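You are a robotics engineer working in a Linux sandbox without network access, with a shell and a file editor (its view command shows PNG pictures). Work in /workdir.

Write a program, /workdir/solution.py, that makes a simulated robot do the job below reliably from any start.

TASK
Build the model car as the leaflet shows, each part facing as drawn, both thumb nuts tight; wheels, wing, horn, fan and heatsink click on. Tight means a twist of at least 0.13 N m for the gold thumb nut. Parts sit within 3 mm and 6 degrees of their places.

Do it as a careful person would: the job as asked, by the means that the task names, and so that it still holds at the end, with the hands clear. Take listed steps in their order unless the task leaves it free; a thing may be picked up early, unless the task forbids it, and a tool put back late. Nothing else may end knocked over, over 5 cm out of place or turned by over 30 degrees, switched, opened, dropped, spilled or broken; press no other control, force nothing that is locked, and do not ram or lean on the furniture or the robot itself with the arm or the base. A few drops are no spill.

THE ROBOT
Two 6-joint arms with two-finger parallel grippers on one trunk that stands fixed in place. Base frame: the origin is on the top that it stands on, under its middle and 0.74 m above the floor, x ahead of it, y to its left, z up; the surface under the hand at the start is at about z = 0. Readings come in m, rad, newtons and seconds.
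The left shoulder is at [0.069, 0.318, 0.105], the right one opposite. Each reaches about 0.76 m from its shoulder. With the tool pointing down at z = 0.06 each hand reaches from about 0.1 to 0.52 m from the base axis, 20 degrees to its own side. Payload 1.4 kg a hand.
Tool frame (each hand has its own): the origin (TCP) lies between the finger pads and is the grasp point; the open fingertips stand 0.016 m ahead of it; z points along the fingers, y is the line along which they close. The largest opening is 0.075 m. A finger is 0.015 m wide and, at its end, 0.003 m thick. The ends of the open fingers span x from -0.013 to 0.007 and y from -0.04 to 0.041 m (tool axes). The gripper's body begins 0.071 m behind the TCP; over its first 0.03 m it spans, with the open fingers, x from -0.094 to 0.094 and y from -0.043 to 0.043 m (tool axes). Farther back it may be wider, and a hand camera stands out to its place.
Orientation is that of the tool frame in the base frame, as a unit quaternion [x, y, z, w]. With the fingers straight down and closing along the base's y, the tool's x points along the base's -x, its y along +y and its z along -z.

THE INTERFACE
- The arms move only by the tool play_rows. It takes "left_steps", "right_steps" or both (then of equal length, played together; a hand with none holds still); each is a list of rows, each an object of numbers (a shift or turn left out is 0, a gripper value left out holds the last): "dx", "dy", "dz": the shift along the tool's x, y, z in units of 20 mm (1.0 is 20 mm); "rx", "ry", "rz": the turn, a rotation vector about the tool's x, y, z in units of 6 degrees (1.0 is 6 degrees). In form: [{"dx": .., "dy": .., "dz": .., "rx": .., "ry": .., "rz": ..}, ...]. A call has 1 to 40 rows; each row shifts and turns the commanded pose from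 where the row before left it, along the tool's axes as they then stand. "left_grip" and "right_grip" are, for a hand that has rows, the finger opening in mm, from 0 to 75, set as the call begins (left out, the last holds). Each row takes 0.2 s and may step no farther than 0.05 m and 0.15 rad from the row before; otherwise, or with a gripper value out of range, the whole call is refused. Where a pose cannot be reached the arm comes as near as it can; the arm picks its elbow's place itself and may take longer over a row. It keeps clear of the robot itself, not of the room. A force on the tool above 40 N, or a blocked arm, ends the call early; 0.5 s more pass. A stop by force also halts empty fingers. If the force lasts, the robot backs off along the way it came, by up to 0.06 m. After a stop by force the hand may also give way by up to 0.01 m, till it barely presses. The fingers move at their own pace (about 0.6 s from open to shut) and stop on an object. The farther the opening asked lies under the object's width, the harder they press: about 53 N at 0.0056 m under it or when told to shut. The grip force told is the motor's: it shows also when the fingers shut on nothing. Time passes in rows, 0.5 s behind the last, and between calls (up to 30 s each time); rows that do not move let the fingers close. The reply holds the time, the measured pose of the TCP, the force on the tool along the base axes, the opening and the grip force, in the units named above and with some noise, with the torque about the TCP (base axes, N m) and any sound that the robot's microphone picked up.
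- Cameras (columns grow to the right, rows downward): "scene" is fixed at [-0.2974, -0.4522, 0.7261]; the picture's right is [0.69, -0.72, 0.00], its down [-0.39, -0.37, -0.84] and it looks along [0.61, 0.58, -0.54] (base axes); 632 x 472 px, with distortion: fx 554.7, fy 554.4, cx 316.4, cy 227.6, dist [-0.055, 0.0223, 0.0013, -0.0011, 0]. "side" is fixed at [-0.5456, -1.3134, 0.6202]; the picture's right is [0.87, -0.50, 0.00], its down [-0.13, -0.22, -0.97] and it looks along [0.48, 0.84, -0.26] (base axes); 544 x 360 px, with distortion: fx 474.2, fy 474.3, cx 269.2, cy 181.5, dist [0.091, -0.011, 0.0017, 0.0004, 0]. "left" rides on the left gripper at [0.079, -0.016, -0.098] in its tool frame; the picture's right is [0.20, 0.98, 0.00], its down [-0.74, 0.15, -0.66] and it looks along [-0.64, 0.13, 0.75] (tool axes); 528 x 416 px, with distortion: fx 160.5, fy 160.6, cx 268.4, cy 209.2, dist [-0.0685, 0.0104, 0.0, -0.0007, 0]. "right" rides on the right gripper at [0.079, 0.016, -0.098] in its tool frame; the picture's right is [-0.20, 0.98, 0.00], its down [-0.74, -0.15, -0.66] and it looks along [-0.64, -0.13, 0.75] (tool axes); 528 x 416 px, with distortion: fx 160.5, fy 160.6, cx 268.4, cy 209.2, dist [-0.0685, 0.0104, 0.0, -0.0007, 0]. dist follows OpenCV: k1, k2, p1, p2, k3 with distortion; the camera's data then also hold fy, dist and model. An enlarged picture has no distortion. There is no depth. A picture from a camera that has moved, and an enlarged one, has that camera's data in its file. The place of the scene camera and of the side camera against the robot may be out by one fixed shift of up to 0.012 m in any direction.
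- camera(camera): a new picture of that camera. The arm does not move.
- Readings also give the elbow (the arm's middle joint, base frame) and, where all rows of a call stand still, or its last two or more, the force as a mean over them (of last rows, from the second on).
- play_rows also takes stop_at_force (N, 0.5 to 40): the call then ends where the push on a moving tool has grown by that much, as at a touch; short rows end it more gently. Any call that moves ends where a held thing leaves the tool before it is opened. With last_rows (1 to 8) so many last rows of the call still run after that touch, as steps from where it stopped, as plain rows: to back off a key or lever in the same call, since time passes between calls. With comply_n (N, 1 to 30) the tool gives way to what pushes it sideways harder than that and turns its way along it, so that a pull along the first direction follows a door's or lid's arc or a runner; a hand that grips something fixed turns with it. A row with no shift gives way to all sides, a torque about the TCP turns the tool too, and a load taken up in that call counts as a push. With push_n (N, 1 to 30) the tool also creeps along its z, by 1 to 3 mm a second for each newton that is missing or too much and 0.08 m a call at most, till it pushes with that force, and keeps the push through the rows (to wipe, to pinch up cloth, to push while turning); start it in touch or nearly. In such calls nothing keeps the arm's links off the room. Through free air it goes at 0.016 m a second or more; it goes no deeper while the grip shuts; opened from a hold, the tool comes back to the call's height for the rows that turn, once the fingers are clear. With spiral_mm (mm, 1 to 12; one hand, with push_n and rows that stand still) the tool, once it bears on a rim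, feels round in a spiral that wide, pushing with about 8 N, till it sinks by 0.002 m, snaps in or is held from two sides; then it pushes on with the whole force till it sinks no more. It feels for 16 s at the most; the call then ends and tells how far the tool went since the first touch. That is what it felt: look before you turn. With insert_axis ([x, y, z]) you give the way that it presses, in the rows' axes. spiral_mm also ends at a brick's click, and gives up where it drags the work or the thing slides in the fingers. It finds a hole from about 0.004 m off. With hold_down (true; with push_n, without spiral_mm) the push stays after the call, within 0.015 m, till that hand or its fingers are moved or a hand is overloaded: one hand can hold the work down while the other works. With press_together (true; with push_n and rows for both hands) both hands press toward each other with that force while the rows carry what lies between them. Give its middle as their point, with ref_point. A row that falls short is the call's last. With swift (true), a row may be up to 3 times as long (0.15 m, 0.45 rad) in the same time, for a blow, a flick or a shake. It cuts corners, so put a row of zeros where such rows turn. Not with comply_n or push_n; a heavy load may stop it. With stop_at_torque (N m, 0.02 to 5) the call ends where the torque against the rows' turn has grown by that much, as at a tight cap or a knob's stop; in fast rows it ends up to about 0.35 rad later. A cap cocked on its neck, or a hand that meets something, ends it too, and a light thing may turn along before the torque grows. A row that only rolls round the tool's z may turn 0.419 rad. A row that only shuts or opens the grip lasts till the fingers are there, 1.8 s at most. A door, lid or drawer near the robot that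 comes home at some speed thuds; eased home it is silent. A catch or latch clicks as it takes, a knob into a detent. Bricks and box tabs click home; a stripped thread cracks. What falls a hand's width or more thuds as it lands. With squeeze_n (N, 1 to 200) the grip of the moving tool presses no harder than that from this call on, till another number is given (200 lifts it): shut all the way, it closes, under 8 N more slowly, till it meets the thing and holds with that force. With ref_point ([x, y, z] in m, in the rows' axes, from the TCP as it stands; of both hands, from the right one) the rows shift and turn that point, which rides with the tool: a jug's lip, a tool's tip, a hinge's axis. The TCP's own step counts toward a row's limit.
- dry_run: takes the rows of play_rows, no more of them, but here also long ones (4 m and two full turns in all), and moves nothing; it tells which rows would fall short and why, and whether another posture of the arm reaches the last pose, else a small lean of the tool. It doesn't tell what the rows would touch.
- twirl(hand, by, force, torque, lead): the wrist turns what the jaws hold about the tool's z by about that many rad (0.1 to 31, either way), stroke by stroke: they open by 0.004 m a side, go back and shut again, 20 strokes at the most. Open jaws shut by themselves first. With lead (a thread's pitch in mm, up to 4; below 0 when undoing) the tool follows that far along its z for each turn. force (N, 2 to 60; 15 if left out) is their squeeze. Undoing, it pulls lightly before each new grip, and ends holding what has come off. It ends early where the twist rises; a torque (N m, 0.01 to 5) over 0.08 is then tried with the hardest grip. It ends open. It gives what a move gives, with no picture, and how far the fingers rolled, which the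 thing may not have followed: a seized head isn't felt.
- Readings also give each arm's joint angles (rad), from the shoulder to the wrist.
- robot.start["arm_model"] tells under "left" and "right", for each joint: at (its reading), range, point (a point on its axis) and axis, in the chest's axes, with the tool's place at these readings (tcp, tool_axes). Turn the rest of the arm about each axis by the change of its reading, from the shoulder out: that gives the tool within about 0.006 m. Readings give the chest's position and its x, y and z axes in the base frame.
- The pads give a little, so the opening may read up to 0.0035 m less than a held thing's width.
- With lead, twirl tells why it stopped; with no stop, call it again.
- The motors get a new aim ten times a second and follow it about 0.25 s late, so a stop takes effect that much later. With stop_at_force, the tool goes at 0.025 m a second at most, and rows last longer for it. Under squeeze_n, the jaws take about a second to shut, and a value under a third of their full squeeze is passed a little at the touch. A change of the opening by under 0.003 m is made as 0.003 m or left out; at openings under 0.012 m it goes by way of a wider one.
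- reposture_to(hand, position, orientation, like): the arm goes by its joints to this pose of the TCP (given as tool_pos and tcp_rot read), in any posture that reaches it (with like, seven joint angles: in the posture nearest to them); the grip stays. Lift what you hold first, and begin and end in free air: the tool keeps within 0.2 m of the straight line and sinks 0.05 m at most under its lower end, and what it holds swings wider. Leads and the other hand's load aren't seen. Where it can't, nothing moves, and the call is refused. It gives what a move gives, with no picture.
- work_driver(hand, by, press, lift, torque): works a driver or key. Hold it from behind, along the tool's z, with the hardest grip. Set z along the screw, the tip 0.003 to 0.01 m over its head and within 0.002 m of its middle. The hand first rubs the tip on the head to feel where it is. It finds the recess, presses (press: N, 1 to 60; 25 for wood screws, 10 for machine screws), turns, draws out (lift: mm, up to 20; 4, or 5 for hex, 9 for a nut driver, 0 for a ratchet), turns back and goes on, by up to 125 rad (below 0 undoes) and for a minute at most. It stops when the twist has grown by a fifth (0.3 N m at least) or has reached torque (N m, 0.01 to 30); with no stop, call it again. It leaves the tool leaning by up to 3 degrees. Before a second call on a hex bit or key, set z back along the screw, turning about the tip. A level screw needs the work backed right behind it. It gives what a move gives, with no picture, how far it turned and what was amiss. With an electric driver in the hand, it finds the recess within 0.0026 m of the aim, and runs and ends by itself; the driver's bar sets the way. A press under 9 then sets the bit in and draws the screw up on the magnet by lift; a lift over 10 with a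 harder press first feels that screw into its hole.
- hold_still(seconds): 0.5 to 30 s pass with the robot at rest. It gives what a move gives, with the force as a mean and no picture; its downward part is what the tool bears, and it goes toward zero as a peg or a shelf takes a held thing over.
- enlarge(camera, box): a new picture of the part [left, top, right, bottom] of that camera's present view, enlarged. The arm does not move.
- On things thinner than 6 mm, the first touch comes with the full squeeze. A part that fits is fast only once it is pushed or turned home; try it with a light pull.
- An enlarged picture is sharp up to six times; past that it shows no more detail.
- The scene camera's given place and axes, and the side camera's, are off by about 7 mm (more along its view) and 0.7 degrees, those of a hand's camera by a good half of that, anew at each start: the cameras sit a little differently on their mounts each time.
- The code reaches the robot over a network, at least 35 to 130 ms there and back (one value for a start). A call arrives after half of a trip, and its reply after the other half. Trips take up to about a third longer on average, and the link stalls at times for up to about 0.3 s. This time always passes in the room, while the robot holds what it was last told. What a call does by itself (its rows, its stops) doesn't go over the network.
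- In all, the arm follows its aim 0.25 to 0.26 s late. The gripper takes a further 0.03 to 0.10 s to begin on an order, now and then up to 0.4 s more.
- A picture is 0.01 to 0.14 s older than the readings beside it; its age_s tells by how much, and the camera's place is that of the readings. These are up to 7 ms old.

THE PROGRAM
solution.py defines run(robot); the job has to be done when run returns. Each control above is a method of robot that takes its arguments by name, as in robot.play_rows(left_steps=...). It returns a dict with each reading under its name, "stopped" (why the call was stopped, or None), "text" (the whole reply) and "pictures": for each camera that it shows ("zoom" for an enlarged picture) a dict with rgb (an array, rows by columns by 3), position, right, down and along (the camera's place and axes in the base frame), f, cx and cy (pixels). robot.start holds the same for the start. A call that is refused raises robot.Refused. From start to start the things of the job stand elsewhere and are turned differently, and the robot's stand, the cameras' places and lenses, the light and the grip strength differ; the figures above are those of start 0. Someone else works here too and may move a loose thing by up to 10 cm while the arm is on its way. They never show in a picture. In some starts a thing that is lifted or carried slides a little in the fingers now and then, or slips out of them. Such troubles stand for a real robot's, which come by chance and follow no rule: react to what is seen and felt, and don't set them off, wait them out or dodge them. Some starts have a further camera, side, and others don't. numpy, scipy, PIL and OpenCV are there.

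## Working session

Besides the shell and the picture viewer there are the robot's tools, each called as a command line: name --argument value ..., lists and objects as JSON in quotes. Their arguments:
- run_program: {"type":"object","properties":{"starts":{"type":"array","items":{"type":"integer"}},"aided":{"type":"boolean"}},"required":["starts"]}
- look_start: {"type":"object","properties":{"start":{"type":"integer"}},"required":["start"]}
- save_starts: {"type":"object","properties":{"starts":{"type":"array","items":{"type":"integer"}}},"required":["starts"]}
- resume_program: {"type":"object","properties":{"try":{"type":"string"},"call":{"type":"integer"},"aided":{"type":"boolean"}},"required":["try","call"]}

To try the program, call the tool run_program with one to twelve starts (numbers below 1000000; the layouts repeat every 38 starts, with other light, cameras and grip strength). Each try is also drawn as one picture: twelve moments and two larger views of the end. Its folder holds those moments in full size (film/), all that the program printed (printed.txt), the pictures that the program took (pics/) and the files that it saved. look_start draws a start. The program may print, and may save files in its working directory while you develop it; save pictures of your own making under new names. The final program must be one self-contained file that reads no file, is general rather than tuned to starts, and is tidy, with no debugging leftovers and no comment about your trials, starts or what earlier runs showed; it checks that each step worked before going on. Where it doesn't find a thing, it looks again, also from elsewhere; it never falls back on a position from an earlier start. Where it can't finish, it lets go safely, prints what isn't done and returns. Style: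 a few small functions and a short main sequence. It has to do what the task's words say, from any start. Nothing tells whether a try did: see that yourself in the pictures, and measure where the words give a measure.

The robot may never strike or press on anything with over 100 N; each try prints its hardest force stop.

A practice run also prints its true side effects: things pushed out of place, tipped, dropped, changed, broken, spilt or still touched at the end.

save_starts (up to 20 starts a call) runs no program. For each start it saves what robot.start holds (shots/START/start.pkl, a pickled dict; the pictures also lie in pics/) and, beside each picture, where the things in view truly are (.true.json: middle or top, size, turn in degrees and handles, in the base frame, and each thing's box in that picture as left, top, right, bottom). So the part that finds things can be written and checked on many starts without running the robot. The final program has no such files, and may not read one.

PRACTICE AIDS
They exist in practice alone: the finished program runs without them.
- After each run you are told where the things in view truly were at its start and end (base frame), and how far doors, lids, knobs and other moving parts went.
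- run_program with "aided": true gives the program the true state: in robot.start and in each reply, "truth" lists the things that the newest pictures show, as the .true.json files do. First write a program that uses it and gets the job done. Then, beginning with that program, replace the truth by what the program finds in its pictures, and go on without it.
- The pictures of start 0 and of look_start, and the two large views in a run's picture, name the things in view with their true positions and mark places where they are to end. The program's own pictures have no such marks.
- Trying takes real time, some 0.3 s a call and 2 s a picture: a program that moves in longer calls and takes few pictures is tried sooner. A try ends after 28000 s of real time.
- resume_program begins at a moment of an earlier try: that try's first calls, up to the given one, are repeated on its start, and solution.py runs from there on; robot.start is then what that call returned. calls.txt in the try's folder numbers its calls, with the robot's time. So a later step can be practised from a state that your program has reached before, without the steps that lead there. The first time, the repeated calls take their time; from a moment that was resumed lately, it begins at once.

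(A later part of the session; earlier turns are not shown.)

View /tmp/a.png

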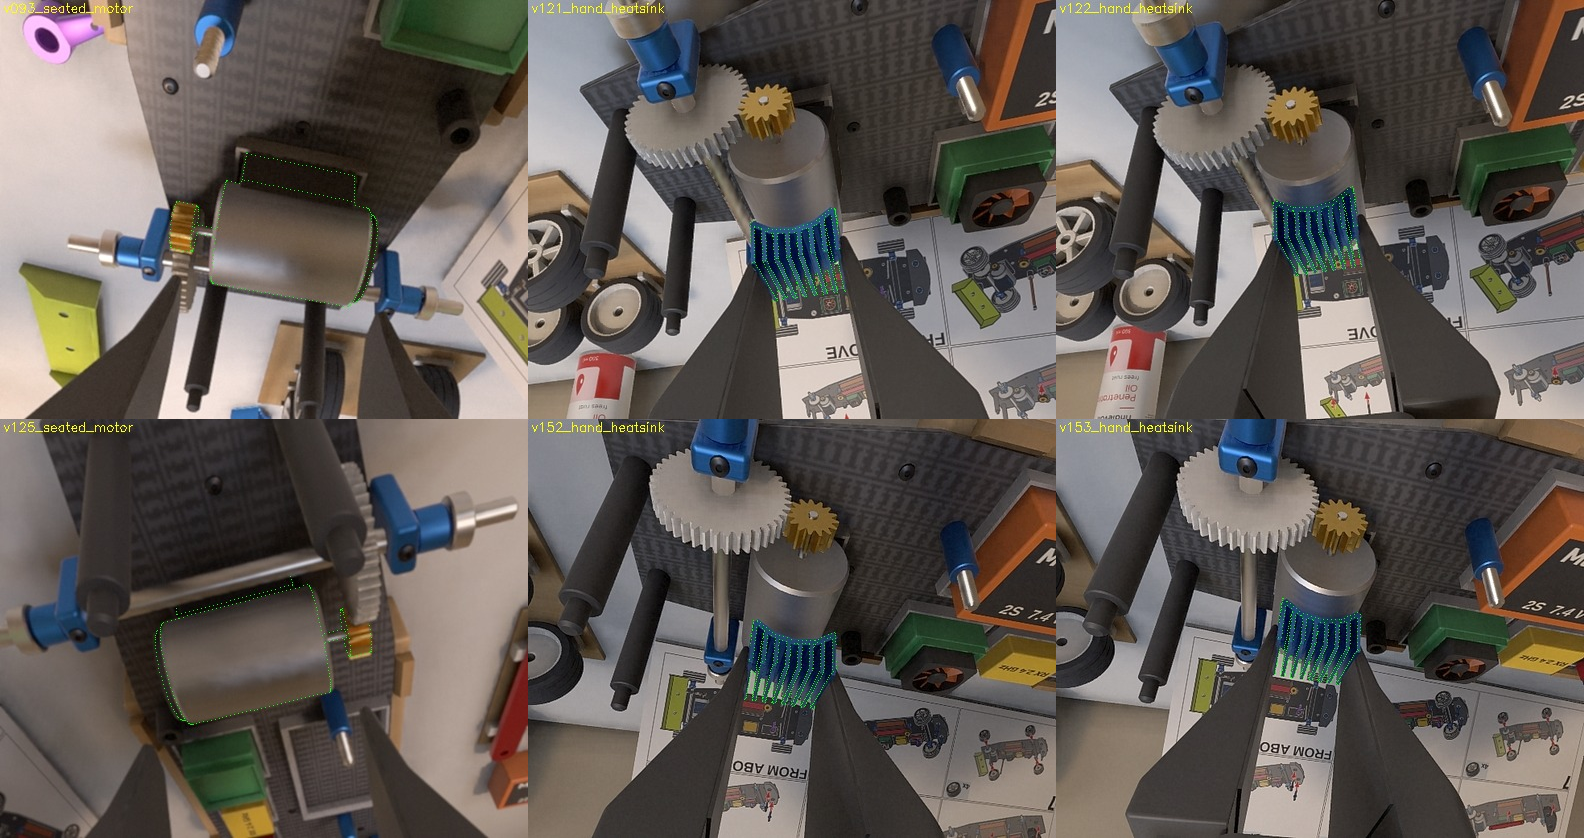

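```bash
cd /workdir; for d in runs/055_* runs/054_*; do echo "$(basename $d | cut -c10-) $(awk '/plan motor.*seat/{f=1} /FITTED motor/{f=0} f' $d/log.txt | grep "pushed\|INSPECT" | sed 's/  */ /g; s/\[[0-9]* t[0-9]* c[0-9]*\]//; s/INSPECT motor \[[^]]*\]/I/' | tr '\n' ' ' | cut -c1-200)"; done; sed -n 63,80p dev/src/30_models.py;  for n in servo receiver "speed controller" battery bumper strap; do echo "$n: $(grep -h "INSPECT $n" runs/055_*/log.txt runs/054_*/log.txt | sed 's/.*\[ *//' | awk '{printf "%.1f ", $3}')"; done
```

```text
266  pushed [ 0.07 -1.8 1.76 -0.89 0.14 -0.23]  I 0.49 [ 0.05 0.78 1.1 -0.77 -0.25 -1.39] 
276  pushed [ 0.31 1. 0.52 1.16 -0.01 0.15]  I 0.44 [ 0.27 -0.16 0.1 0.27 0.35 -0.61] 
281  pushed [-1.37 -0.49 0.05 -0.02 0.29 -0.03]  I 0.43 [-1.36 -0.16 0.14 0.83 0.36 -0.28] 
282  pushed [-0.2 0.77 5.29 -0.53 -0.85 -0.07]  I 0.48 [ 0.04 -1.02 3. 0.88 0.3 -0.51]  I 0.47 [ 0.13 -1.67 2.22 1.82 -0.33 -0.13] 
283  pushed [-0.71 2.44 -0.43 2.69 1.01 0.96]  I 0.55 [0.07 3.12 0.08 6.79 0.05 0.01]  I 0.54 [ 0.55 3. -0.07 6.93 -0.28 0.02]  I 0.62 [-0.05 -0.11 -0.21 0.52 0.59 1.09] 
289  pushed [-0.41 -0.38 0.35 -0.09 0.57 0.05]  I 0.58 [-0.08 -0.29 0.87 0.06 0.15 -0.1 ] 
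295  pushed [-1.58 0.07 0.3 -0.02 0.36 0.25]  I 0.55 [-0.93 0.23 0.3 0.2 -0. 0.1 ] 
297  pushed [-0.25 -0.18 1.08 -0.05 -0.05 0.2 ]  I 0.59 [ 0.19 -0.18 1.08 -0.03 -0.29 -0.26] 
299  pushed [-0.23 -1.82 0.36 -1.67 0.05 -0.28]  I 0.65 [ 0.02 -0.14 0.41 -0.58 0.77 -0.63] 
301  pushed [-0.47 2.42 1.84 0.64 -0.51 0.4 ]  I 0.49 [ 0.12 -0.91 -0.01 0.22 0.42 0.99] 
302  pushed [ 0.1 1.32 0.67 0.32 0.14 -0.05]  I 0.53 [-0.96 -0.23 -0.24 0.66 1.83 2.08] 
303  pushed [-0.24 1.99 0.12 0.83 -0.14 -0.33]  I 0.5 [ 0.1 -0.3 -0.08 0.73 0.25 0.37] 
252  pushed [-0.05 1.12 0.69 0.38 0.45 -0.13]  I 0.54 [-0.06 -0.36 0.01 0.63 0.12 0.89] 
253  pushed [ 0.12 2.37 0.68 0.67 -0.16 -0.06]  I 0.6 [ 0.28 1.18 0.32 -0.74 0.23 -0.08] 
254  pushed [ 0.03 0.18 0.6 -0.26 0.06 -0.19]  I 0.44 [-0.11 -0.48 0.45 -0.77 0.85 -0.27] 
255  pushed [ 0.07 -2.15 1.64 -1.07 0.24 -0.02]  I 0.54 [-0.1 -1.87 0.91 -5.59 0.88 -2.78]  I 0.53 [ 0.26 1.32 -0.37 2.49 -0.05 -1.05] 
256  pushed [-0.64 -0.31 0.05 -0.3 0.17 -0.21]  I 0.59 [-0.8 0.16 0.28 0.23 0.27 0.22] 
257  pushed [ 0.11 -0.18 0.48 -1.4 -0.32 0.37]  I 0.51 [ 0.26 -1.44 0.53 -2.93 0.7 0.07] 
258  pushed [-0.17 1.05 2.28 -0.13 -0.09 -0.2 ]  I 0.51 [ 0.32 -0.31 -0. 1.04 -0. 0.34] 
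259  pushed [-0.3 -0.38 0.92 -0.02 -0.02 -0.04]  I 0.62 [ 0. -0.14 0.93 0.04 -0.4 -0.28] 
260  pushed [ 0.01 -3.45 3.29 -0.31 -0.44 -0.01]  I 0.37 [-0.85 0.31 2.34 -0.78 1.38 1.04]  I 0.58 [ 0.69 -0.46 2.98 -0.69 -0.82 -3.69]  I 0.49 [ 0.08 0.3 3.44 -0.1 0.07 -4.52]  I 0.52 [-0.06 0.13 2.49 0.
261  pushed [-0.25 -1.33 0.11 -0.92 0.04 0.09]  I 0.67 [-0.02 -0.53 0.26 -1.43 0.24 0.39] 
262  pushed [-1.31 0.23 0.13 0.13 0.61 -0.38]  I 0.6 [-0.89 0.34 0.04 -0.01 0.32 -0.26] 
263  pushed [ 0.1 -2.49 2.85 -0.6 0.47 -0.43]  I 0.45 [ 0.05 -0.14 2.42 0.05 -0.85 -0.6 ]  I 0.49 [ 0.02 -0.88 2.45 1.43 -0.45 -1.92]  I 0.53 [-0.39 -0.94 1.83 0.88 0.65 -0.7 ] 
    entry: how far from its seat it first meets the car. fastening: how it is made fast. tints: the colours that give it away.
    slot: its pose in a rack. drop: how far from its seat it may be let go. lean: how far the hand may tilt there.
    caught: how near its seat it has surely entered. sighted: how often it is tried by sight alone, before its depth is felt.
    play: how far aside it may be left, as its seat then centres it. spare: a second place in its rack."""

    def __init__(self, name, solids, seat, folds, grips, entry, fastening, tints, slot=None, drop=0, lean=180, caught=None, sighted=1,
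                 play=4, spare=None):
        self.name, self.body, self.seat, self.entry, self.fastening = name, Body(solids), seat, entry, fastening
        self.caught, self.thin, self.sighted = caught or entry - min(4, entry / 3), self.body.high[0] < 7, sighted
        self.tints, self.slot, self.drop, self.folds = tints.split(), slot, drop, turn("z", np.arange(folds) * 2 * np.pi / folds)
        self.pose, self.lost_at, self.skin, self.frame = slot, None, self.body.skin(9), 12 + 1.1 * min(self.body.radius, 55)
        self.remedies = itertools.cycle(REMEDIES[fastening].split())
        self.stuck = self.placed = self.fast = self.fitted = False
        self.body.name = name  #DEV
        self.grips, self.lean, self.play, self.spare = grips, lean, play, spare
        self.find_grasps([0], 12)

    def find_grasps(self, skews, pace):
servo: -0.2 -0.1 0.1 -0.4 0.3 0.3 -1.0 -0.2 -0.3 -0.1 -0.2 -0.3 -1.3 -0.3 -0.1 -0.3 0.1 0.2 -0.6 -0.1 -0.7 -0.5 -0.2 
receiver: 0.5 0.7 0.8 0.2 0.6 0.2 0.2 0.4 0.2 -1.5 0.2 0.3 0.2 0.9 0.5 0.3 0.3 0.9 0.5 1.1 1.5 0.0 0.5 -0.1 
speed controller: -0.4 -0.4 0.0 0.1 0.4 0.2 -1.1 0.7 -0.3 -0.4 0.1 0.2 0.1 0.2 0.6 0.7 -1.4 -1.4 0.0 0.2 0.5 -0.4 0.4 0.1 
battery: 0.5 0.3 0.2 0.5 0.5 0.3 0.2 0.3 0.1 0.0 0.2 0.2 0.4 0.6 -0.1 0.1 0.5 0.1 0.1 0.2 -0.2 0.2 -0.1 0.0 
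bumper: -0.8 -0.6 -1.0 -0.7 -0.8 -0.5 -0.5 -0.6 -0.7 -0.7 -0.4 -0.5 -0.5 -0.7 -0.5 -0.5 -0.6 -0.7 -0.2 -0.5 -0.4 -1.1 -0.5 -0.2 
strap: 0.7 0.2 0.6 0.6 0.3 0.5 0.4 0.5 0.4 0.7 0.4 0.1 0.4 0.6 0.9 0.6 0.6 0.5 0.6 0.7 0.7 0.8 0.9 0.7 
```

```bash
cd /workdir; N=64 W=170 X="travel|path|sight \|in hand\|direct\|look " dev/at 055_start276 1690 1910;  grep -n "wing" dev/src/30_models.py | cut -c1-240
```

```text
[1690] sight left 0.52 tcp off [0.63 0.19 -0.11 -0.04 0.06 0.07]
[1690] INSPECT thumb nut [0.49 0.47 0.48] 0.55 [0.24 0.58 1.22 -0.39 -0.43 -1.32]
[1691] NOTE left None ['head pan, tilt: [0.761, 1.045]'] F [0.3, 0.3, 0.0]
[1692] NOTE left None ['head pan, tilt: [0.761, 1.045]'] F [-2.9, -1.5, 0.3]
[1693] NOTE left None ['head pan, tilt: [0.761, 1.045]'] F [-1.4, -1.0, -0.7]
[1694] NOTE left None ['head pan, tilt: [0.761, 1.045]'] F [4.7, -0.4, 1.4]
[1694] stroke 13 True [0.2 0.24 0.46] 20.4
[1696] NOTE left None ['head pan, tilt: [0.761, 1.045]'] F [-0.7, -0.4, -0.3]
[1698] NOTE left None ['head pan, tilt: [0.761, 1.045]'] F [1.9, 0.9, -0.7]
[1699] NOTE left None ['head pan, tilt: [0.761, 1.045]'] F [-1.2, -0.3, -0.7]
[1699] FITTED thumb nut
[1699] plan wing left total 6.97 seat way [0. 0. 38.] width 2.2 tilt 12.0 skew 0.0 cost 6.97
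[1702] NOTE left None ['head pan, tilt: [0.761, 1.045]'] F [-0.8, 1.6, 0.0]
[1705] NOTE left None ['head pan, tilt: [0.761, 1.045]'] F [-0.3, 0.9, 1.4]
[1706] NOTE left None ['head pan, tilt: [0.761, 1.045]'] F [0.0, 0.0, 1.5]
[1708] NOTE left None ['head pan, tilt: [0.761, 1.045]'] F [0.2, -0.1, 0.4]
[1709] NOTE left None ['head pan, tilt: [0.761, 1.045]'] F [-0.2, -0.5, 0.6]
[1710] NOTE left None ['head pan, tilt: [0.761, 1.045]'] F [0.1, -1.0, 1.4]
[1711] NOTE left None ['head pan, tilt: [0.761, 1.045]'] F [-0.2, 0.3, 1.0]
[1712] NOTE left None ['head pan, tilt: [0.761, 1.045]'] F [-0.8, 0.9, 0.8]
[1713] NOTE left None ['head pan, tilt: [0.761, 1.045]'] F [-2.1, 0.4, 0.5]
[1714] NOTE left None ['head pan, tilt: [0.761, 1.045]'] F [-1.3, 0.6, 0.0]
[1714] gripped 1.5 of 2.2 opening 26.2 [-1.03 0.11 -0.53]
[1715] NOTE left None ['head pan, tilt: [0.761, 1.045]'] F [-1.9, 1.6, -2.3]
[1716] slid? 0.45 0.49 [-2.79 -0.03 0.49 0.09 2.91 0.28]
[1717] NOTE left None ['head pan, tilt: [0.761, 1.045]'] F [-0.6, -0.1, 1.5]
[1719] sight left 0.6 tcp off [0.27 0.07 0.1 0.03 0.06 -0.06]
[1719] slid? 0.52 0.52 [0.84 0.17 -1.5 -0.05 0.56 -0. ]
[1720] NOTE left None ['head pan, tilt: [0.761, 1.045]'] F [0.8, -0.7, 0.5]
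[1721] sight left 0.64 tcp off [-0.16 0.06 0.05 0.04 0.05 -0.14]
[1721] slid? 0.51 0.53 [0.67 0.01 -1.14 -0.19 0.49 -0.11]
[1722] NOTE left None ['head pan, tilt: [0.761, 1.045]'] F [0.0, -2.1, 2.7]
[1723] NOTE left None ['head pan, tilt: [0.761, 1.045]'] F [-1.1, 1.1, -1.4]
[1724] NOTE left None ['head pan, tilt: [0.761, 1.045]'] F [-3.1, -0.1, -2.6]
[1725] NOTE left None ['head pan, tilt: [0.761, 1.045]'] F [-2.3, 0.8, -2.3]
[1726] NOTE left None ['head pan, tilt: [0.761, 1.045]'] F [4.7, -1.3, 1.7]
[1726] aligned [0.35 0.26 9.97 -0.03 0.01 0.15]
[1727] NOTE left None ['head pan, tilt: [0.761, 1.045]'] F [1.8, 0.3, 3.0]
[1728] NOTE left None ['head pan, tilt: [0.761, 1.045]'] F [1.6, 0.9, 3.6]
[1729] NOTE left None ['head pan, tilt: [0.761, 1.045]'] F [1.0, -0.1, 2.5]
[1729] entering [-0.07 0.21 7.93 0.09 -0.23 -0.01]
[1730] NOTE left None ['head pan, tilt: [0.761, 1.045]'] F [0.8, 0.8, 4.0]
[1731] NOTE left None ['head pan, tilt: [0.761, 1.045]'] F [0.0, 0.1, 4.2]
[1731] bore 5 moved [-1.85 0.74 -1.25] 0.6 F [0.0, 0.1, 4.2]
[1733] sight left 0.63 tcp off [-0.01 -0.7 -0.09 0.13 -0.08 0.09]
[1733] slid? 0.52 0.53 [0.36 -0. -0.64 0.11 0.21 -0.19]
[1733] pushed [0.26 0.38 4.03 0.24 -0.39 0.21]
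[1734] NOTE left None ['head pan, tilt: [0.761, 1.045]'] F [0.5, -0.2, 1.3]
[1736] NOTE left None ['head pan, tilt: [0.761, 1.045]'] F [-3.7, -0.7, -3.5]
[1737] sight left 0.62 tcp off [0.13 -0.04 0.14 0.03 -0.01 0.04]
[1737] INSPECT wing [0.54 0.53 0.54 0.52] 0.49 [0.42 1.16 1. -2.89 -0.42 0.03]
[1737] touch left [31. 14. 50.] 15.0 12.48
[1738] NOTE left None ['head pan, tilt: [0.761, 1.045]'] F [-1.7, -1.6, 0.9]
[1740] NOTE left None ['head pan, tilt: [0.761, 1.045]'] F [1.0, 0.3, 1.0]
[1741] sight left 0.41 tcp off [0.87 0.72 0.1 -0.02 0.09 -0.02]
[1742] NOTE left None ['head pan, tilt: [0.761, 1.045]'] F [-1.2, 0.1, 0.5]
[1743] NOTE left None ['head pan, tilt: [0.761, 1.045]'] F [0.1, -0.3, 0.6]
[1744] NOTE left None ['head pan, tilt: [0.761, 1.045]'] F [1.1, -0.5, 1.1]
[1745] NOTE left None ['head pan, tilt: [0.761, 1.045]'] F [-1.3, -0.8, 6.6]
[1746] NOTE left None ['head pan, tilt: [0.761, 1.045]'] F [1.8, 1.1, 19.4]
[1746] touch right [0. -188. 97.5] 45.0 8.46
[1747] NOTE right None ['head pan, tilt: [0.761, 1.045]'] F [5.4, 9.6, 2.2]
[1749] NOTE right None ['head pan, tilt: [0.761, 1.045]'] F [3.1, 5.7, 1.4]
[1750] sight right 0.61 tcp off [-0.14 1.12 -0.19 -0.13 -0.15 -0.28]
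139:    wing = box(0, 1.7, 140.6, 37.6, 0, 2.5, "lime") + along_x([(-17, 0), (-18.2, 2.8), (-26.2, 14.4), (-27.8, 13.2)], -70.3, 70.3, "lime")
140:    wing += mirrored(along_x([(-26.8, 0), (20.4, 0), (20.4, 8), (-1.3, 21.5), (-28.5, 21.5)], 70.3, 72.5, "lime") + hole(25, 0, 3.25, 2.5))
159:    parts += [Part("wing", wing, shift(0, -188, DECK + 62), 1, [((0, -22.8, 9), (0, 4, 3), 2.2), ((71.4, -10, 13), "x", 2.2), ((-71.4, -10, 13), "x", 2.2)],
```

```bash
cd /workdir; N=60 W=130 X="travel\|path\|sight \|in hand\|direct\|look \|head pan\|slid?" dev/at 055_start276 1746 2210 | grep -v "plan \|gripped\|aligned\|entering"; echo; for d in runs/055_* runs/054_*; do echo "$(basename $d | cut -c10-) $(awk '/plan wing.*seat/{f=1} /FITTED wing|GIVEUP wing/{f=0} f' $d/log.txt | grep -c "touch right") $(awk '/plan wing.*seat/{f=1} /FITTED wing|GIVEUP wing/{f=0} f' $d/log.txt | grep "bore\|touch right" | awk '/touch/{t=$0} /bore/{b=$0} END{print t, b}' | sed 's/  */ /g; s/\[[0-9]* t[0-9]* c[0-9]*\]//g' | cut -c1-150)"; done
```

```text
[1746] touch right [0. -188. 97.5] 45.0 8.46
[1754] bore 7 moved [-1.96 -2.05 -2.8 ] 1.09 F [1.6, 2.6, 7.5]
[1755] bore 13 moved [3.78 3.74 4.76] 1.69 F [-0.1, 1.4, -0.5]
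[1764] INSPECT wing [0. 0. 0. 0.] 0.0 [0.42 1.16 1. -2.89 -0.42 0.03]
[1767] INSPECT wing [0.64 0.61 0.6 0.59] 0.57 [-0.16 -0.47 1.53 -1.98 -0.1 0.27]
[1767] touch left [31. 14. 50.] 15.0 12.46
[1771] PUSHED? 0.38 [0.88 0.39 0.11 0. 0.04 0.29]
[1776] touch right [0. -188. 97.5] 45.0 8.44
[1787] bore 7 moved [-0.85 -1.73 -2.96] 0.81 F [-1.5, -1.2, 7.8]
[1788] bore 13 moved [4.08 3.81 5.68] 2.01 F [0.6, 0.5, 0.4]
[1797] INSPECT wing [0. 0. 0. 0.] 0.0 [-0.16 -0.47 1.53 -1.98 -0.1 0.27]
[1800] INSPECT wing [0.64 0.62 0.63 0.61] 0.59 [-0.15 0.26 1.05 -2.61 -0.29 0.14]
[1800] TROUBLE the wing hasn't gone home 
[1830] bore 5 moved [-1.43 0.32 -0.78] 0.53 F [0.5, 0.1, 4.6]
[1832] pushed [-0.12 -0.95 6.23 -0.48 -0.4 0.26]
[1833] bore 7 moved [-2.07 1.09 -2.68] 0.67 F [-0.1, 0.0, 5.9]
[1834] bore 10 moved [-2.66 0.89 -7.69] 1.4 F [1.4, -1.2, 6.6]
[1837] PUSHED? 0.45 [-2.99 -0.65 0.22 0.08 0.02 0.87]
[1837] pushed [-0.77 -2.06 1.31 -0.96 -0.16 0.71]
[1841] INSPECT wing [0.59 0.61 0.61 0.59] 0.57 [0.52 0.51 0.8 -2.89 -0.54 0.79]
[1841] touch left [31. 14. 50.] 15.0 12.37
[1845] PUSHED? 0.37 [0.24 -0.35 -0.1 -0.05 0.05 0.2 ]
[1849] touch right [0. -188. 97.5] 45.0 8.34
[1860] bore 7 moved [-0.9 -1.54 -2.63] 0.64 F [-5.0, -10.3, 3.5]
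[1861] bore 13 moved [4.88 3.75 5.56] 2.06 F [0.2, 1.0, -0.2]
[1870] INSPECT wing [0. 0. 0. 0.] 0.0 [0.52 0.51 0.8 -2.89 -0.54 0.79]
[1873] INSPECT wing [0.62 0.63 0.63 0.62] 0.63 [-0. -0.21 1.27 -1.73 -0.64 0.17]
[1873] touch left [31. 14. 50.] 15.0 12.42
[1877] PUSHED? 0.36 [0.04 0.5 0.08 -0.05 0.05 0.28]
[1881] touch right [0. -188. 97.5] 45.0 8.4
[1892] bore 7 moved [-0.62 -1.43 -3.03] 0.63 F [1.8, 3.5, 7.4]
[1893] bore 13 moved [4.42 2.83 5.53] 1.96 F [0.3, 0.9, 0.6]
[1902] INSPECT wing [0. 0. 0. 0.] 0.0 [-0. -0.21 1.27 -1.73 -0.64 0.17]
[1905] INSPECT wing [0.67 0.68 0.68 0.67] 0.64 [0.04 0.02 1.13 -2.39 -0.16 -0.02]
[1905] TROUBLE the wing hasn't gone home 
[1934] bore 5 moved [-1.98 0.67 -1.51] 0.79 F [1.7, 1.0, 5.2]
[1936] pushed [-0.31 -0.77 5.38 -0.65 -0.82 -0.14]
[1937] bore 7 moved [-1.35 1.24 -2.36] 0.86 F [-0.2, -0.3, 4.4]
[1938] bore 10 moved [-1.85 1.22 -5.15] 1.53 F [1.7, -1.1, 6.2]
[1941] pushed [0.01 -1. 4.19 -1.61 -0.55 0.4 ]
[1945] INSPECT wing [0.59 0.61 0.6 0.58] 0.56 [0.58 0.58 0.93 -2.88 -0.71 0.96]
[1945] touch left [31. 14. 50.] 15.0 12.38
[1949] PUSHED? 0.36 [0.57 -0.26 -0.21 -0.03 0.03 0.33]
[1953] touch right [0. -188. 97.5] 45.0 8.35
[1963] bore 7 moved [-1.33 -1.2 -3.59] 0.6 F [-5.5, -10.2, 3.2]
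[1964] bore 13 moved [3.38 3.25 4.76] 2.22 F [1.3, 1.3, 0.2]
[1973] INSPECT wing [0. 0. 0. 0.] 0.0 [0.58 0.58 0.93 -2.88 -0.71 0.96]
[1976] INSPECT wing [0.56 0.58 0.58 0.6 ] 0.62 [0.26 -0.2 1.21 -1.46 -0.69 0.73]
[1976] touch left [31. 14. 50.] 15.0 12.41
[1985] touch right [0. -188. 97.5] 45.0 8.39
[1995] bore 7 moved [-1.28 -1.61 -3.11] 0.71 F [0.9, 2.2, 7.2]
[1996] bore 13 moved [3.88 3.97 5.07] 2.02 F [0.6, 1.3, -0.1]

266 1  touch right [ 0. -188. 97.5] 15.0 5.03  bore 21 moved [-0.97 -2.08 -7.02] 1.95 F [-1.2, -1.4, 18.2]
276 10  touch right [ 0. -188. 97.5] 45.0 8.48  bore 13 moved [3.96 3.79 5.31] 1.81 F [0.6, 2.2, 0.4]
281 1  touch right [ 0. -188. 97.5] 15.0 3.48  bore 17 moved [-0.76 0.03 -3.02] 0.21 F [0.6, 0.4, 17.3]
282 1  touch right [ 0. -188. 97.5] 15.0 4.14  bore 21 moved [ 0.29 -0.81 -3.28] 1.66 F [0.1, 0.6, 20.8]
283 1  touch right [ 0. -188. 97.5] 15.0 5.57  bore 21 moved [-2.72 -3.19 -9.79] 1.35 F [0.2, 0.6, 18.9]
289 1  touch right [ 0. -188. 97.5] 15.0 3.51  bore 21 moved [-0.7 -0.36 -3.48] 0.83 F [-1.7, 0.1, 18.8]
295 1  touch right [ 0. -188. 97.5] 15.0 4.57  bore 21 moved [-0.64 -2.27 -5.84] 1.31 F [-4.0, -3.3, 17.0]
297 1  touch right [ 0. -188. 97.5] 15.0 3.45  bore 21 moved [-0.68 0.2 -3.82] 0.79 F [-0.3, 0.9, 18.8]
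299 1  touch right [ 0. -188. 97.5] 15.0 3.49  bore 25 moved [-1.58 -0.53 -5.44] 1.17 F [-0.9, -0.7, 22.2]
301 1  touch right [ 0. -188. 97.5] 15.0 3.57  bore 21 moved [-0.76 -0.14 -5.5 ] 0.51 F [1.0, 0.7, 20.0]
302 1  touch right [ 0. -188. 97.5] 15.0 3.53  bore 21 moved [-1.13 -0.75 -2.81] 0.58 F [-0.4, -0.7, 19.8]
303 1  touch right [ 0. -188. 97.5] 15.0 3.29  bore 21 moved [-0.41 -0.13 -4.1 ] 0.7 F [2.9, -0.4, 20.2]
252 1  touch right [ 0. -188. 97.5] 15.0 3.46  bore 21 moved [-0.68 -0.35 -4.18] 0.45 F [-1.1, 0.0, 19.3]
253 1  touch right [ 0. -188. 97.5] 15.0 4.6  bore 21 moved [-1.54 -0.88 -6.64] 0.8 F [-1.2, -1.2, 19.6]
254 1  touch right [ 0. -188. 97.5] 15.0 5.32  bore 21 moved [-2.71 -2.22 -6.72] 1.43 F [-0.6, -2.2, 18.6]
255 2  touch right [ 0. -188. 97.5] 30.0 5.54  bore 7 moved [-0.07 -1.23 -1.69] 0.24 F [-2.2, -2.1, 4.0]
256 1  touch right [ 0. -188. 97.5] 15.0 4.84  bore 21 moved [-1.82 -4.41 -6.78] 1.35 F [-0.2, -0.2, 20.1]
257 1  touch right [ 0. -188. 97.5] 15.0 4.86  bore 21 moved [-0.53 -2.41 -6.43] 1.14 F [-1.8, -1.7, 18.7]
258 1  touch right [ 0. -188. 97.5] 15.0 3.47  bore 21 moved [-0.62 0.05 -3.33] 0.97 F [0.3, -1.1, 19.4]
259 1  touch right [ 0. -188. 97.5] 15.0 3.47  bore 21 moved [-1. 0.71 -3.44] 0.66 F [-1.3, -0.5, 19.8]
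260 1  touch right [ 0. -188. 97.5] 30.0 6.59  bore 25 moved [ -3.42 -2.53 -11.16] 1.77 F [-1.4, -2.1, 23.1]
261 1  touch right [ 0. -188. 97.5] 15.0 3.3  bore 21 moved [-1.4 -0.43 -3.57] 0.73 F [0.9, -0.3, 19.5]
262 1  touch right [ 0. -188. 97.5] 15.0 4.6  bore 21 moved [-0.3 -1.49 -6.65] 1.61 F [-0.6, -0.5, 18.9]
263 1  touch right [ 0. -188. 97.5] 15.0 3.43  bore 21 moved [ 0.34 -0.98 -4.87] 0.79 F [1.3, 0.9, 21.2]
```

```bash
cd /workdir; grep -h "^\[175[2-6] " runs/055_start276/log.txt | cut -c1-420; sed -n '/    def play/,/    def grip/p' dev/src/50_arm.py | grep -v "^$" | cut -c1-200; sed -n '/    def loaded/,/    def picture/p' dev/src/50_arm.py | cut -c1-200 | head -50
```

```text
[1752 t2675 c428]   NOTE right None ['head pan, tilt: [0.761, 1.045]'] F [-1.2, -1.6, -0.8]
[1753 t2676 c428]   NOTE right None ['head pan, tilt: [0.761, 1.045]'] F [6.5, 11.8, 2.6]
[1754 t2678 c428]   NOTE right None ['head pan, tilt: [0.761, 1.045]'] F [1.6, 2.6, 7.5]
[1754 t2678 c428]   bore 7 moved [-1.96 -2.05 -2.8 ] 1.09 F [1.6, 2.6, 7.5]
[1755 t2680 c428]   NOTE right stopped in row 3 (right hand): the arm was blocked; the commanded pose is now the measured one ['head pan, tilt: [0.761, 1.045]', 'stopped in row 3 (right hand): the arm was blocked; the commanded pose is now the measured one'] F [-0.1, 1.4, -0.5]
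[1755 t2680 c428]   bore 13 moved [3.78 3.74 4.76] 1.69 F [-0.1, 1.4, -0.5]
[1756 t2681 c428]   NOTE right None ['head pan, tilt: [0.761, 1.045]'] F [1.2, 2.5, 4.9]
    def play(self, postures, grip=None, **options):
        """Plays rows through these readings. Tells whether they all ran."""
        poses = links(np.array(postures))[3] if len(postures) else self.command[None]
        poses = np.concatenate([straight(last, pose, 48, 8.4) for last, pose in zip([self.command, *poses], poses)])
        if grip is not None:
            self.opening = options[self.name + "_grip"] = float(np.clip(grip, 0, 75))
        for chunk in np.array_split(poses, 1 + (len(poses) - 1) // 40):
            before = self.q  #DEV
            try:
                self.take(self.robot.play_rows(**self.rows(chunk), **options))
            except self.robot.Refused as refusal:
                raise Trouble(refusal) from refusal
            self.command = chunk[-1]
            note_reply(self, options, before, chunk)  #DEV
            halted = self.reply["stopped"] or "out of reach" in self.reply["text"]
            if halted:
                self.command = self.reading
            if self.load and self.width < self.held / 2:
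                part, self.load = self.load, None
                part.lose(self.tool[:3, 3])
                raise Trouble(f"the {part.name} has slipped out of the fingers")
            if halted:
                return False
        return True
    def through(self, corners):
        """Postures, a row apart, that lead by the joints from the command through these corners."""
        postures, last = [], solve(self.command)
        for corner in corners:
            samples = links(np.linspace(last, corner, 11))[3]
            far, turned = gap(samples[:-1], samples[1:])
            count = 1 + int(10 * max(far.max() / 32, turned.max() / 7.5))
            postures += [*np.linspace(last, corner, count + 1)[1:], corner]
            last = corner
        return postures
    def swing(self, corners, grip=None):
        self.trim = HERE
        if not self.play(self.through(corners)[:-1], grip):
            raise Trouble(f"the {self.name} arm was stopped on its way")
        self.restate(self.command)
    def loaded(self, q, spot, force):
        """The command at which the soft joints, held at a posture, press a spot of the tool's frame with just that force.
        The force is slanted where it would be too much for the wrist."""
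        points = carry(self.frames(q + np.eye(7, 6, -1) / 1000)[3], [spot])[:, 0]
        yields = (points[1:] - points[0]) / STIFFNESS[:, None]
        excess = yields[3] @ force - np.clip(yields[3] @ force, -0.15, 0.15)
        return np.clip(q + yields @ (force - excess * yields[3] / (yields[3] @ yields[3])), LOWEST + 0.01, HIGHEST - 0.01)
    def bear(self, point, force):
        return self.play(self.through([self.loaded(self.q, carry(inv(self.tool), [point])[0], force)]))
    def restate(self, command):
        """Gives a pose close by outright: rows only add to the last command, and a push or a stop shifts that."""
        pose = self.foot @ command
        try:
            self.take(self.robot.reposture_to(hand=self.name, position=list(pose[:3, 3] / 1000), like=self.reply[self.name + "_joint angles"],
                                              orientation=list(Rotation.from_matrix(pose[:3, :3]).as_quat())))
            self.command = command
        except self.robot.Refused as refusal:
            log("  REFUSED", refusal)  #DEV
            self.command = self.reading
    def line(self, goal, pace):
        tools = straight(self.tool, goal, pace, 4)
        return np.array([self.nearest(tool) if np.isnan(q[0]) else q for tool, q in zip(tools, self.joints(tools))])
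    def slide(self, goal, pace=10.0, **options):
        postures = self.line(goal, pace)
        return self.play(postures + DRAG * np.clip((postures[-1] - self.q) / 0.004, -1, 1), **options)
    def settle(self, goal, within=0.5, tries=8, free=(0, 0, 1)):
        """Nudges the command till the joints' friction has let the tool come to a pose; along one way it may be further off."""
        for _ in range(tries):
            miss = (self.tool - goal)[:3, 3]
            note_settle(self, goal)  #DEV
            if norm(miss - 0.6 * (miss @ free) * np.array(free)) < within and gap(self.tool, goal)[1] < 0.6 + within:
                return
            target = self.line(goal, 100)[-1]
            if not self.play([target + 0.7 * (solve(self.command) - target) + 0.7 * np.clip(target - self.posture, -0.02, 0.02)]):
                return
    def ease(self, goal, pace=9.0):
        """Goes to a pose by stages, so that the hand doesn't stray, nor press on if something is in its way."""
        for tool in straight(self.tool, goal, pace, 4):
            self.slide(tool, 4.5)
            if gap(self.tool, tool)[0] > 3.5: log("    ease", (self.tool - tool)[:3, 3])  #DEV
            if gap(self.tool, tool)[0] > max(13 if self.load else 9, (norm(self.reading[:2, 3]) / 177) ** 2):
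                raise Trouble(f"something is in the way of the {self.name} hand")
            self.settle(tool, 1.2, 2, (0, 0, 0))
    def grip(self, opening, **options):
    def loaded(self, q, spot, force):
        """The command at which the soft joints, held at a posture, press a spot of the tool's frame with just that force.
        The force is slanted where it would be too much for the wrist."""
        points = carry(self.frames(q + np.eye(7, 6, -1) / 1000)[3], [spot])[:, 0]
        yields = (points[1:] - points[0]) / STIFFNESS[:, None]
        excess = yields[3] @ force - np.clip(yields[3] @ force, -0.15, 0.15)
        return np.clip(q + yields @ (force - excess * yields[3] / (yields[3] @ yields[3])), LOWEST + 0.01, HIGHEST - 0.01)

    def bear(self, point, force):
        return self.play(self.through([self.loaded(self.q, carry(inv(self.tool), [point])[0], force)]))

    def restate(self, command):
        """Gives a pose close by outright: rows only add to the last command, and a push or a stop shifts that."""
        pose = self.foot @ command
        try:
            self.take(self.robot.reposture_to(hand=self.name, position=list(pose[:3, 3] / 1000), like=self.reply[self.name + "_joint angles"],
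                                              orientation=list(Rotation.from_matrix(pose[:3, :3]).as_quat())))
            self.command = command
        except self.robot.Refused as refusal:
            log("  REFUSED", refusal)  #DEV
            self.command = self.reading

    def line(self, goal, pace):
        tools = straight(self.tool, goal, pace, 4)
        return np.array([self.nearest(tool) if np.isnan(q[0]) else q for tool, q in zip(tools, self.joints(tools))])

    def slide(self, goal, pace=10.0, **options):
        postures = self.line(goal, pace)
        return self.play(postures + DRAG * np.clip((postures[-1] - self.q) / 0.004, -1, 1), **options)

    def settle(self, goal, within=0.5, tries=8, free=(0, 0, 1)):
        """Nudges the command till the joints' friction has let the tool come to a pose; along one way it may be further off."""
        for _ in range(tries):
            miss = (self.tool - goal)[:3, 3]
            note_settle(self, goal)  #DEV
            if norm(miss - 0.6 * (miss @ free) * np.array(free)) < within and gap(self.tool, goal)[1] < 0.6 + within:
                return
            target = self.line(goal, 100)[-1]
            if not self.play([target + 0.7 * (solve(self.command) - target) + 0.7 * np.clip(target - self.posture, -0.02, 0.02)]):
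                return

    def ease(self, goal, pace=9.0):
        """Goes to a pose by stages, so that the hand doesn't stray, nor press on if something is in its way."""
        for tool in straight(self.tool, goal, pace, 4):
            self.slide(tool, 4.5)
            if gap(self.tool, tool)[0] > 3.5: log("    ease", (self.tool - tool)[:3, 3])  #DEV
            if gap(self.tool, tool)[0] > max(13 if self.load else 9, (norm(self.reading[:2, 3]) / 177) ** 2):
                raise Trouble(f"something is in the way of the {self.name} hand")
            self.settle(tool, 1.2, 2, (0, 0, 0))
```

```bash
cd /workdir; grep -h "blocked" runs/055_*/log.txt runs/054_*/log.txt | sed 's/.*stopped in row \([0-9]*\).*/\1/' | sort | uniq -c | tr '\n' ' '; echo; N=50 W=150 X="travel\|path\|sight \|head pan\|slid?" dev/at 055_start299 2060 2291; echo; N=22 W=150 X="travel\|path\|sight \|head pan\|slid?\|suspect\|view" dev/at 055_start297 1395 1475
```

```text
      1 1       3 2      10 3 
[2068] at [0.17 -0.44 -0.23]
[2070] NOTE right None ['heard: snap'] F [-1.7, -2.0, -0.4]
[2070] pinched 41.1 [-4.03 -1.44 0.31] 58.2
[2074] FITTED wheel
[2074] direct wheel 8.37 ideal 7.27 [inf 5.86]
[2074] plan wheel right total 8.37 seat way [0. 0. 38.] width 25.0 tilt 90.0 skew 0.0 cost 8.37
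[2079] look wheel [0.64 0.66] [-1.86 1.68 -5.15 -0.42 -0.06 -0.37] at [112.35 -362.39 33.23 109.97 29.44 110.07]
[2084] look wheel [0.62 0.61] [0.47 1.29 1.03 -0.57 0.33 -1.96] at [113.37 -363.27 34.29 108.13 30.61 109.14]
[2093] gripped 24.4 of 25.0 opening 49.0 [0.58 -0.13 -0.34]
[2095] in hand 0.62 [-0.16 -0.06 0.4 -0.8 -0.36 0.67]
[2096] NOTE right stopped in row 4 (right hand): the held thing left the tool F [-0.5, 0.3, 0.3]
[2096] TROUBLE the wheel has slipped out of the fingers 
[2100] suspect dark [-44.88 -175.21 8. ] [('wheel', 0.0)] 
[2101] suspect dark [177.7 -303.09 8. ] [('wheel', 0.0)] 
[2101] view right 191 0.22 1404 ['wheel']
[2105] suspect dark [-27.91 -178.66 8. ] [('wheel', 0.0)] 
[2106] suspect dark [-83.52 -142.01 8. ] [('wheel', 0.01)] [-63.23 -138.85 0.39 -0.02 -0.04 3.91]
[2107] suspect dark [-248.62 -214.32 8. ] [('wheel', 0.0)] 
[2107] view right 149 0.13 1180 ['wheel']
[2111] suspect dark [-181.83 -252.8 8. ] [('wheel', 0.04)] [-182.04 -245.88 -0.25 -0.04 0.02 -4.97]
[2112] suspect dark [-36.28 -187.02 8. ] [('wheel', 0.05)] [-54.8 -129.78 -0.51 -0.01 -0.14 -6.94]
[2113] suspect dark [103.67 -248.11 8. ] [('wheel', 0.0)] 
[2114] suspect dark [54.81 -176.41 8. ] [('wheel', 0.0)] [74.52 -152.91 -0.11 0.06 -0.08 1.5 ]
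[2115] suspect dark [197.82 -261.37 8. ] [('wheel', 0.0)] 
[2115] view right 206 0.17 997 ['wheel']
[2121] suspect dark [50.5 498.57 8. ] [('wheel', 0.0)] 
[2122] suspect dark [-35.69 401.59 8. ] [('wheel', 0.0)] [-55.35 366.77 -0.3 0.01 -0.02 -3.15]
[2123] suspect dark [-73.32 353.94 8. ] [('wheel', 0.0)] 
[2124] suspect dark [-6.17 186.42 8. ] [('wheel', 0.01)] [32.83 130.6 0.69 0.02 -0.02 -3.57]
[2125] suspect dark [-70.12 148.41 8. ] [('wheel', 0.03)] [-58.59 148.5 1.02 0.06 0.07 0.76]
[2125] view left 219 0.22 886 ['wheel']
[2129] suspect dark [215.81 213.23 8. ] [('wheel', 0.13)] [261.76 220.97 0.92 0.01 -0.02 0.91]
[2130] suspect dark [209.06 461.61 8. ] [('wheel', 0.01)] [196.37 447.71 -2.86 -0.07 0.01 2.99]
[2130] view left 150 0.14 626 ['wheel']
[2136] suspect dark [-235.83 -288.82 8. ] [('wheel', 0.0)] 
[2136] view right 199 0.21 472 ['wheel']
[2141] view left 214 0.17 342 ['wheel']
[2145] suspect dark [-23.8 177.68 8. ] [('wheel', 0.11)] [-52.32 133.76 -0.2 -0.06 -0.06 11.59]
[2145] view left 138 0.23 227 ['wheel']
[2149] suspect dark [-63.63 -136.66 8. ] [('wheel', 0.09)] [-46.27 -166.91 -1.47 -0.03 -0.15 -19.19]
[2150] suspect dark [69.02 -151.11 8. ] [('wheel', 0.0)] 
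[2151] suspect dark [88.53 12.8 8. ] [('wheel', 0.0)] 
[2151] view left 53 0.17 149 ['wheel']
[2155] suspect dark [-241.94 -267.61 8. ] [('wheel', 0.0)] 
[2156] suspect dark [-246. -203.9 8. ] [('wheel', 0.0)] 
[2157] suspect dark [-108.8 -63.71 8. ] [('wheel', 0.0)] 
[2158] suspect dark [-79.07 62.45 8. ] [('wheel', 0.0)] 
[2159] suspect dark [-57.89 105.58 8. ] [('wheel', 0.0)] 
[2159] view left 231 0.18 121 ['wheel']
[2164] peek -1.0 right [-129.63 -386.16 68.55] wheel 0.09 [2.62 -162.87 0.54 -0.21 0.1 18.93]

[1395] NOTE right None ['heard: snap'] F [-0.3, 0.9, 18.8]
[1395] bore 21 moved [-0.68 0.2 -3.82] 0.79 F [-0.3, 0.9, 18.8]
[1405] FITTED wing
[1405] direct aerial 1.96 ideal 0.56 [0.4 2.08]
[1405] plan aerial left total 1.96 seat way [0. 0. 38.] width 4.4 tilt 48.0 skew 0.0 cost 1.96
[1410] rack 0.61 [-1.32 0.36 -0.5 ]
[1410] look aerial [0.56 0.46] [-0.89 0.21 -1.34 -0.41 9.4 -14.95] at [84.08 259.97 3.66 -1.62 9.24 0.02]
[1417] rack 0.58 [-1.21 0.19 -0.64]
[1417] look aerial [0.58 0.59] [-0.43 0.09 0.48 4.21 -16.87 -14.71] at [83.73 259.95 4.2 4.73 -6.9 -0.09]
[1430] gripped 3.6 of 4.4 opening 28.4 [0.58 -0.21 -0.24]
[1432] ROD END 3.71
[1432] in hand 0.76 [3.87 -1.26 -8.01 -0.45 -2.11 0.34]
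[1432] adapted [6.94 4.05] 0.53 0 -2.36
[1432] TROUBLE the aerial has slid too far in the fingers
[1432] adapted [6.94 4.05] 4.02 22 -2.36
[1432] TROUBLE the aerial has slid too far in the fingers
[1436] crept 3 {} moved [0.25 0.08 -11.82] F [-0.5, -0.3, 0.2]
[1439] direct aerial 2.39 ideal 0.56 [0.4 2.07]
[1439] plan aerial right total 2.39 seat way [0. 0. 38.] width 4.4 tilt 60.0 skew 0.0 cost 2.39
[1446] rack 0.56 [-1.13 -1.02 -0.4 ]
[1446] look aerial [0.05 0.04] [-7.02 3.1 -2.53 -0.34 1.23 -14.78] at [83.89 258.84 4.61 -0.89 -0.57 -0.03]
[1447] ease [-1.93 1.98 2.34]
```

```bash
cd /workdir; N=26 W=170 X="travel\|path\|sight \|head pan\|slid?\|direct" dev/at 055_start303 895 945; grep -c "in the way" runs/055_start303/log.txt;  grep "in the way" runs/055_start303/log.txt | tail -1 | cut -c1-30; grep "plan " runs/055_start303/log.txt | awk '{n=substr($1,2)+0} n>990 && n<1100' | sed 's/  */ /g' | cut -c1-130
```

```text
[895] stroke 10 True [0.23 0.14 0.29 0.44] 20.4
[900] FITTED thumb nut
[900] plan thumb nut left total 10.84 [-181.08 97.92] way [0. 0. 38.] width 22.0 tilt 12.0 skew 0.0 cost 8.27
[907] look thumb nut [0.51 -0.03] [0.64 -1.06 -1.33 0.01 -0.1 -1.01] at [77.12 34.1 -1.33 0.01 -0.1 -5.14]
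[909] ease [-3.1 0.27 5.55]
[912] ease [-4.67 0.98 11.57]
[912] TROUBLE something is in the way of the left hand 
[913] plan thumb nut left total 10.24 [-123.67 -115.22] way [0. 0. 38.] width 22.0 tilt 12.0 skew 0.0 cost 7.11
[920] look thumb nut [0.51 0.37] [0.65 0.01 -1.56 0.06 -0.08 -1.51] at [77.77 34.06 -1.56 0.06 -0.08 -6.65]
[922] ease [-2.09 0.16 4.93]
[925] ease [-3.39 0.05 11.33]
[925] TROUBLE something is in the way of the left hand 
[926] plan thumb nut left total 9.91 [-209.63 -70.14] way [0. 0. 38.] width 22.0 tilt 12.0 skew 0.0 cost 6.45
[933] look thumb nut [0.53 0.52 0.37] [0.58 0.23 -2.08 0.03 -0.11 0.54] at [78.38 34.22 -2.08 0.02 -0.11 -6.11]
[935] ease [-2.58 0.06 5.88]
[938] ease [-4.39 0.7 12.28]
[938] TROUBLE something is in the way of the left hand 
[939] plan thumb nut left total 9.31 [-207.81 -110.38] way [0. 0. 38.] width 22.0 tilt 12.0 skew 0.0 cost 5.26
8
[1009 t1339 c192] TROUBLE some
[997 t1329 c192] plan thumb nut left total 9.36 [-118.05 -128.13] way [ 0. 0. 38.] width 22.0 tilt 12.0 skew 0.0 cost 5.36
[1011 t1341 c193] plan thumb nut left total 9.22 [-151.49 -114.02] way [ 0. 0. 38.] width 22.0 tilt 12.0 skew 0.0 cost 5.08
[1040 t1369 c195] plan thumb nut right total 3.68 seat way [ 0. 0. 38.] width 22.0 tilt 0.0 skew 0.0 cost 3.68
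```

```bash
cd /workdir; for n in aerial "body post"; do grep -h "look $n" runs/055_*/log.txt runs/054_*/log.txt | sed 's/.* at \[ *//; s/\]//' | awk '{printf "(%.0f,%.0f) ", $4,$5}'; echo; done; grep -h "ROD END" runs/055_*/log.txt | sed 's/  */ /g' | tr '\n' ' '; cat dev/src/45_dev.py | grep -A14 "def show" | cut -c1-200; python3 dev/mont.py /tmp/a.png 3 1.0 $(ls runs/055_start297/v*look_aerial*.jpg | head -2) $(ls runs/055_start297/v*hand_aerial*.jpg | head -1) $(ls runs/055_start299/v*wheel*.jpg | tail -3); N=20 W=170 X="travel\|path\|sight \|head pan\|slid?\|view\|0\.0[0-9]*)\]" dev/at 055_start299 2165 2291
```

```text
(3,-1) (4,-2) (3,-1) (5,-2) (3,-7) (3,-4) (3,-4) (2,-0) (4,-3) (5,-4) (3,-6) (3,-4) (4,-3) (5,-4) (-2,9) (5,-7) (-1,-1) (-0,7) (6,2) (8,-0) (2,-6) (2,-4) (4,-4) (4,-4) (3,-6) (3,-3) (3,-2) (3,-3) (2,-0) (3,-7) (4,-3) (5,-4) (3,-1) (4,-2) (3,-1) (4,-2) (4,-3) (4,-4) (4,-3) (5,-3) (1,6) (3,-2) (-1,9) (5,-7) (5,-3) (1,0) (2,-6) (2,-5) (4,-3) (4,-3) (4,-4) (4,-4) 
(0,-1) (0,-0) (1,-1) (0,-1) (1,-1) (1,-1) (1,-1) (1,-1) (1,-1) (1,-1) (-0,-1) (-0,-1) (-0,-0) (-0,-0) (-0,-1) (-0,-0) (-0,-0) (0,-1) (0,-1) (0,-1) (0,-0) (1,-1) (-0,-1) (-0,-0) (-0,-0) (-0,-0) (0,-0) (0,-1) (0,-0) (0,-0) (-0,-0) (0,-0) (0,-0) (0,-0) (0,-1) (0,-0) (-0,-0) (0,-0) (0,-0) (0,-1) (-0,-0) (0,-1) (0,-0) (-0,-0) (-0,-0) (-0,-0) (-0,-1) (0,-1) (0,-1) (0,-1) (0,-0) (0,-1) (-0,-0) (-0,-0) (0,-0) (0,-0) (0,-1) (0,-1) (0,-0) (0,-0) (0,-0) (0,0) (0,-0) (0,-0) (0,-0) (0,-0) (-0,-0) (0,-0) (0,-1) (0,-1) (0,-0) (0,-0) (0,-1) (0,-1) (-0,-0) (-0,-0) (-0,-0) (-0,-0) (0,-0) (0,-0) (0,-0) (-0,-0) (0,-0) (0,-1) (-0,-0) (-0,-0) (-0,-1) (0,-0) (-0,-0) (-0,-0) (-0,-0) (0,-0) (0,-1) (0,-1) (0,-0) (0,-0) (-0,-0) (0,-1) 
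[1145 t1557 c203] ROD END 4.82 [1432 t1855 c253] ROD END 3.71 def show(tag, picture, body=None, pose=None, others=(), more=()):  #DEV
    if not DEVS["save"]: return  #DEV
    im = (255 * (picture.rgb[..., ::-1] / 255.) ** .75).astype(np.uint8).copy()  #DEV
    for (b, p, ot), col in zip(([(body, pose, others)] if body else []) + list(more), [(0, 255, 0), (255, 0, 255), (0, 255, 255)] * 9):  #DEV
        o = Outline(picture, b, p, ot, 4)  #DEV
        for u in o.pixels: im[int(round(u[1])), int(round(u[0]))] = col  #DEV
    DEVS["n"] += 1; name = f"v{DEVS['n']:03d}_{tag}".replace(" ", "_"); cv2.putText(im, name, (3, 12), 0, .42, (0, 255, 255), 1); cv2.imwrite(name + ".jpg", im, [1, 92])  #DEV
    pickle.dump(dict(png=cv2.imencode(".png", picture.rgb)[1], pose=picture.pose, lens=picture.lens, focal=picture.focal, centre=picture.centre, at=pose, extra=[(k if k else b, q) for b, q in others f
def note_reply(arm, options, before=None, chunk=None):  #DEV
    if DEVS['save'] and before is not None: pickle.dump(dict(call=DEVS['calls'], arm=arm.name, before=before, cmd=solve(chunk), q=arm.q, options=options, load=arm.load and arm.load.name, force=arm.rep
    r = arm.reply; DEVS["t"] = r["time_s"]  #DEV
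    odd = [l for l in r["text"].split("\n") if l and not l.startswith(("left_", "right_", "time_s", "chest", "left joints", "right joints", "stops so far"))]  #DEV
    if odd or r["stopped"]: log("  NOTE", arm.name, r["stopped"], odd, "F", r[arm.name + "_contact_force"])  #DEV
def note_settle(arm, goal):  #DEV
    if DEVS.get("settle"): log("    settle", (arm.tool - goal)[:3, 3], gap(arm.tool, goal)[1])  #DEV
[2169] peek 1.0 left [-47.24 359.52 69.63] wheel 0.11 [35.43 173.57 -0.15 0.11 0.18 8.78]
[2183] suspect dark [-56.13 -126.18 8. ] [('wheel', 0.17)] [-21.63 -122.74 -0.14 -0.22 0.02 -11.87]
[2187] suspect dark [-32.69 -169.14 8. ] [('wheel', 0.18)] [-13.68 -144.37 1.68 -0.1 0.16 0.64]
[2192] suspect dark [-18.05 -181.56 8. ] [('wheel', 0.26)] [2.73 -167.07 1.26 -0.15 0.14 2.94]
[2196] suspect dark [-34.1 -170.86 8. ] [('wheel', 0.15)] [-20.41 -168.07 2.52 -0.29 0.08 -5.46]
[2211] suspect dark [-25.98 180.59 8. ] [('wheel', 0.14)] [-18.44 176.62 1.26 0.12 0.07 13.13]
[2218] peek -1.0 right [-87.99 -398.81 76.95] wheel 0.26 [3.42 -161.05 -0.19 0.04 -0.27 -3.6 ]
[2218] dislodge wheel inf inf None
[2218] TROUBLE the hands can't get at the wheel 
[2224] suspect dark [39.63 -202.31 8. ] [('wheel', 0.1)] [18.24 -166.49 1.51 -0.13 0.09 -8.47]
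[2229] suspect dark [-58.5 -129.61 8. ] [('wheel', 0.14)] [-50.45 -139.48 0.18 -0.14 0.02 -8.7 ]
[2232] peek -1.0 right [-170.23 -318.85 70.4 ] wheel 0.09 [-26.94 -165.51 0.08 -0.05 -0.06 -4.34]
[2237] PUSHED? 0.45 [-2.47 2.02 0.29 -0. 0.03 0.25]
[2237] peek 1.0 left [-131.03 377.77 65.17] wheel 0.13 [4.61 183.19 -0.45 -0.01 0.37 0.52]
[2243] suspect dark [-25. -176.39 8. ] [('wheel', 0.13)] [-31.61 -172.75 2.61 -0.16 -0.08 5.38]
[2289] peek -1.0 right [-54.25 -360.77 63.61] wheel 0.23 [2.26 -161.95 -1.02 0.41 -0.29 -0.62]
[2289] dislodge wheel inf inf None
[2289] TROUBLE the hands can't get at the wheel 
[2289] GIVEUP wheel
[2291] END 20 bad 1 []
```

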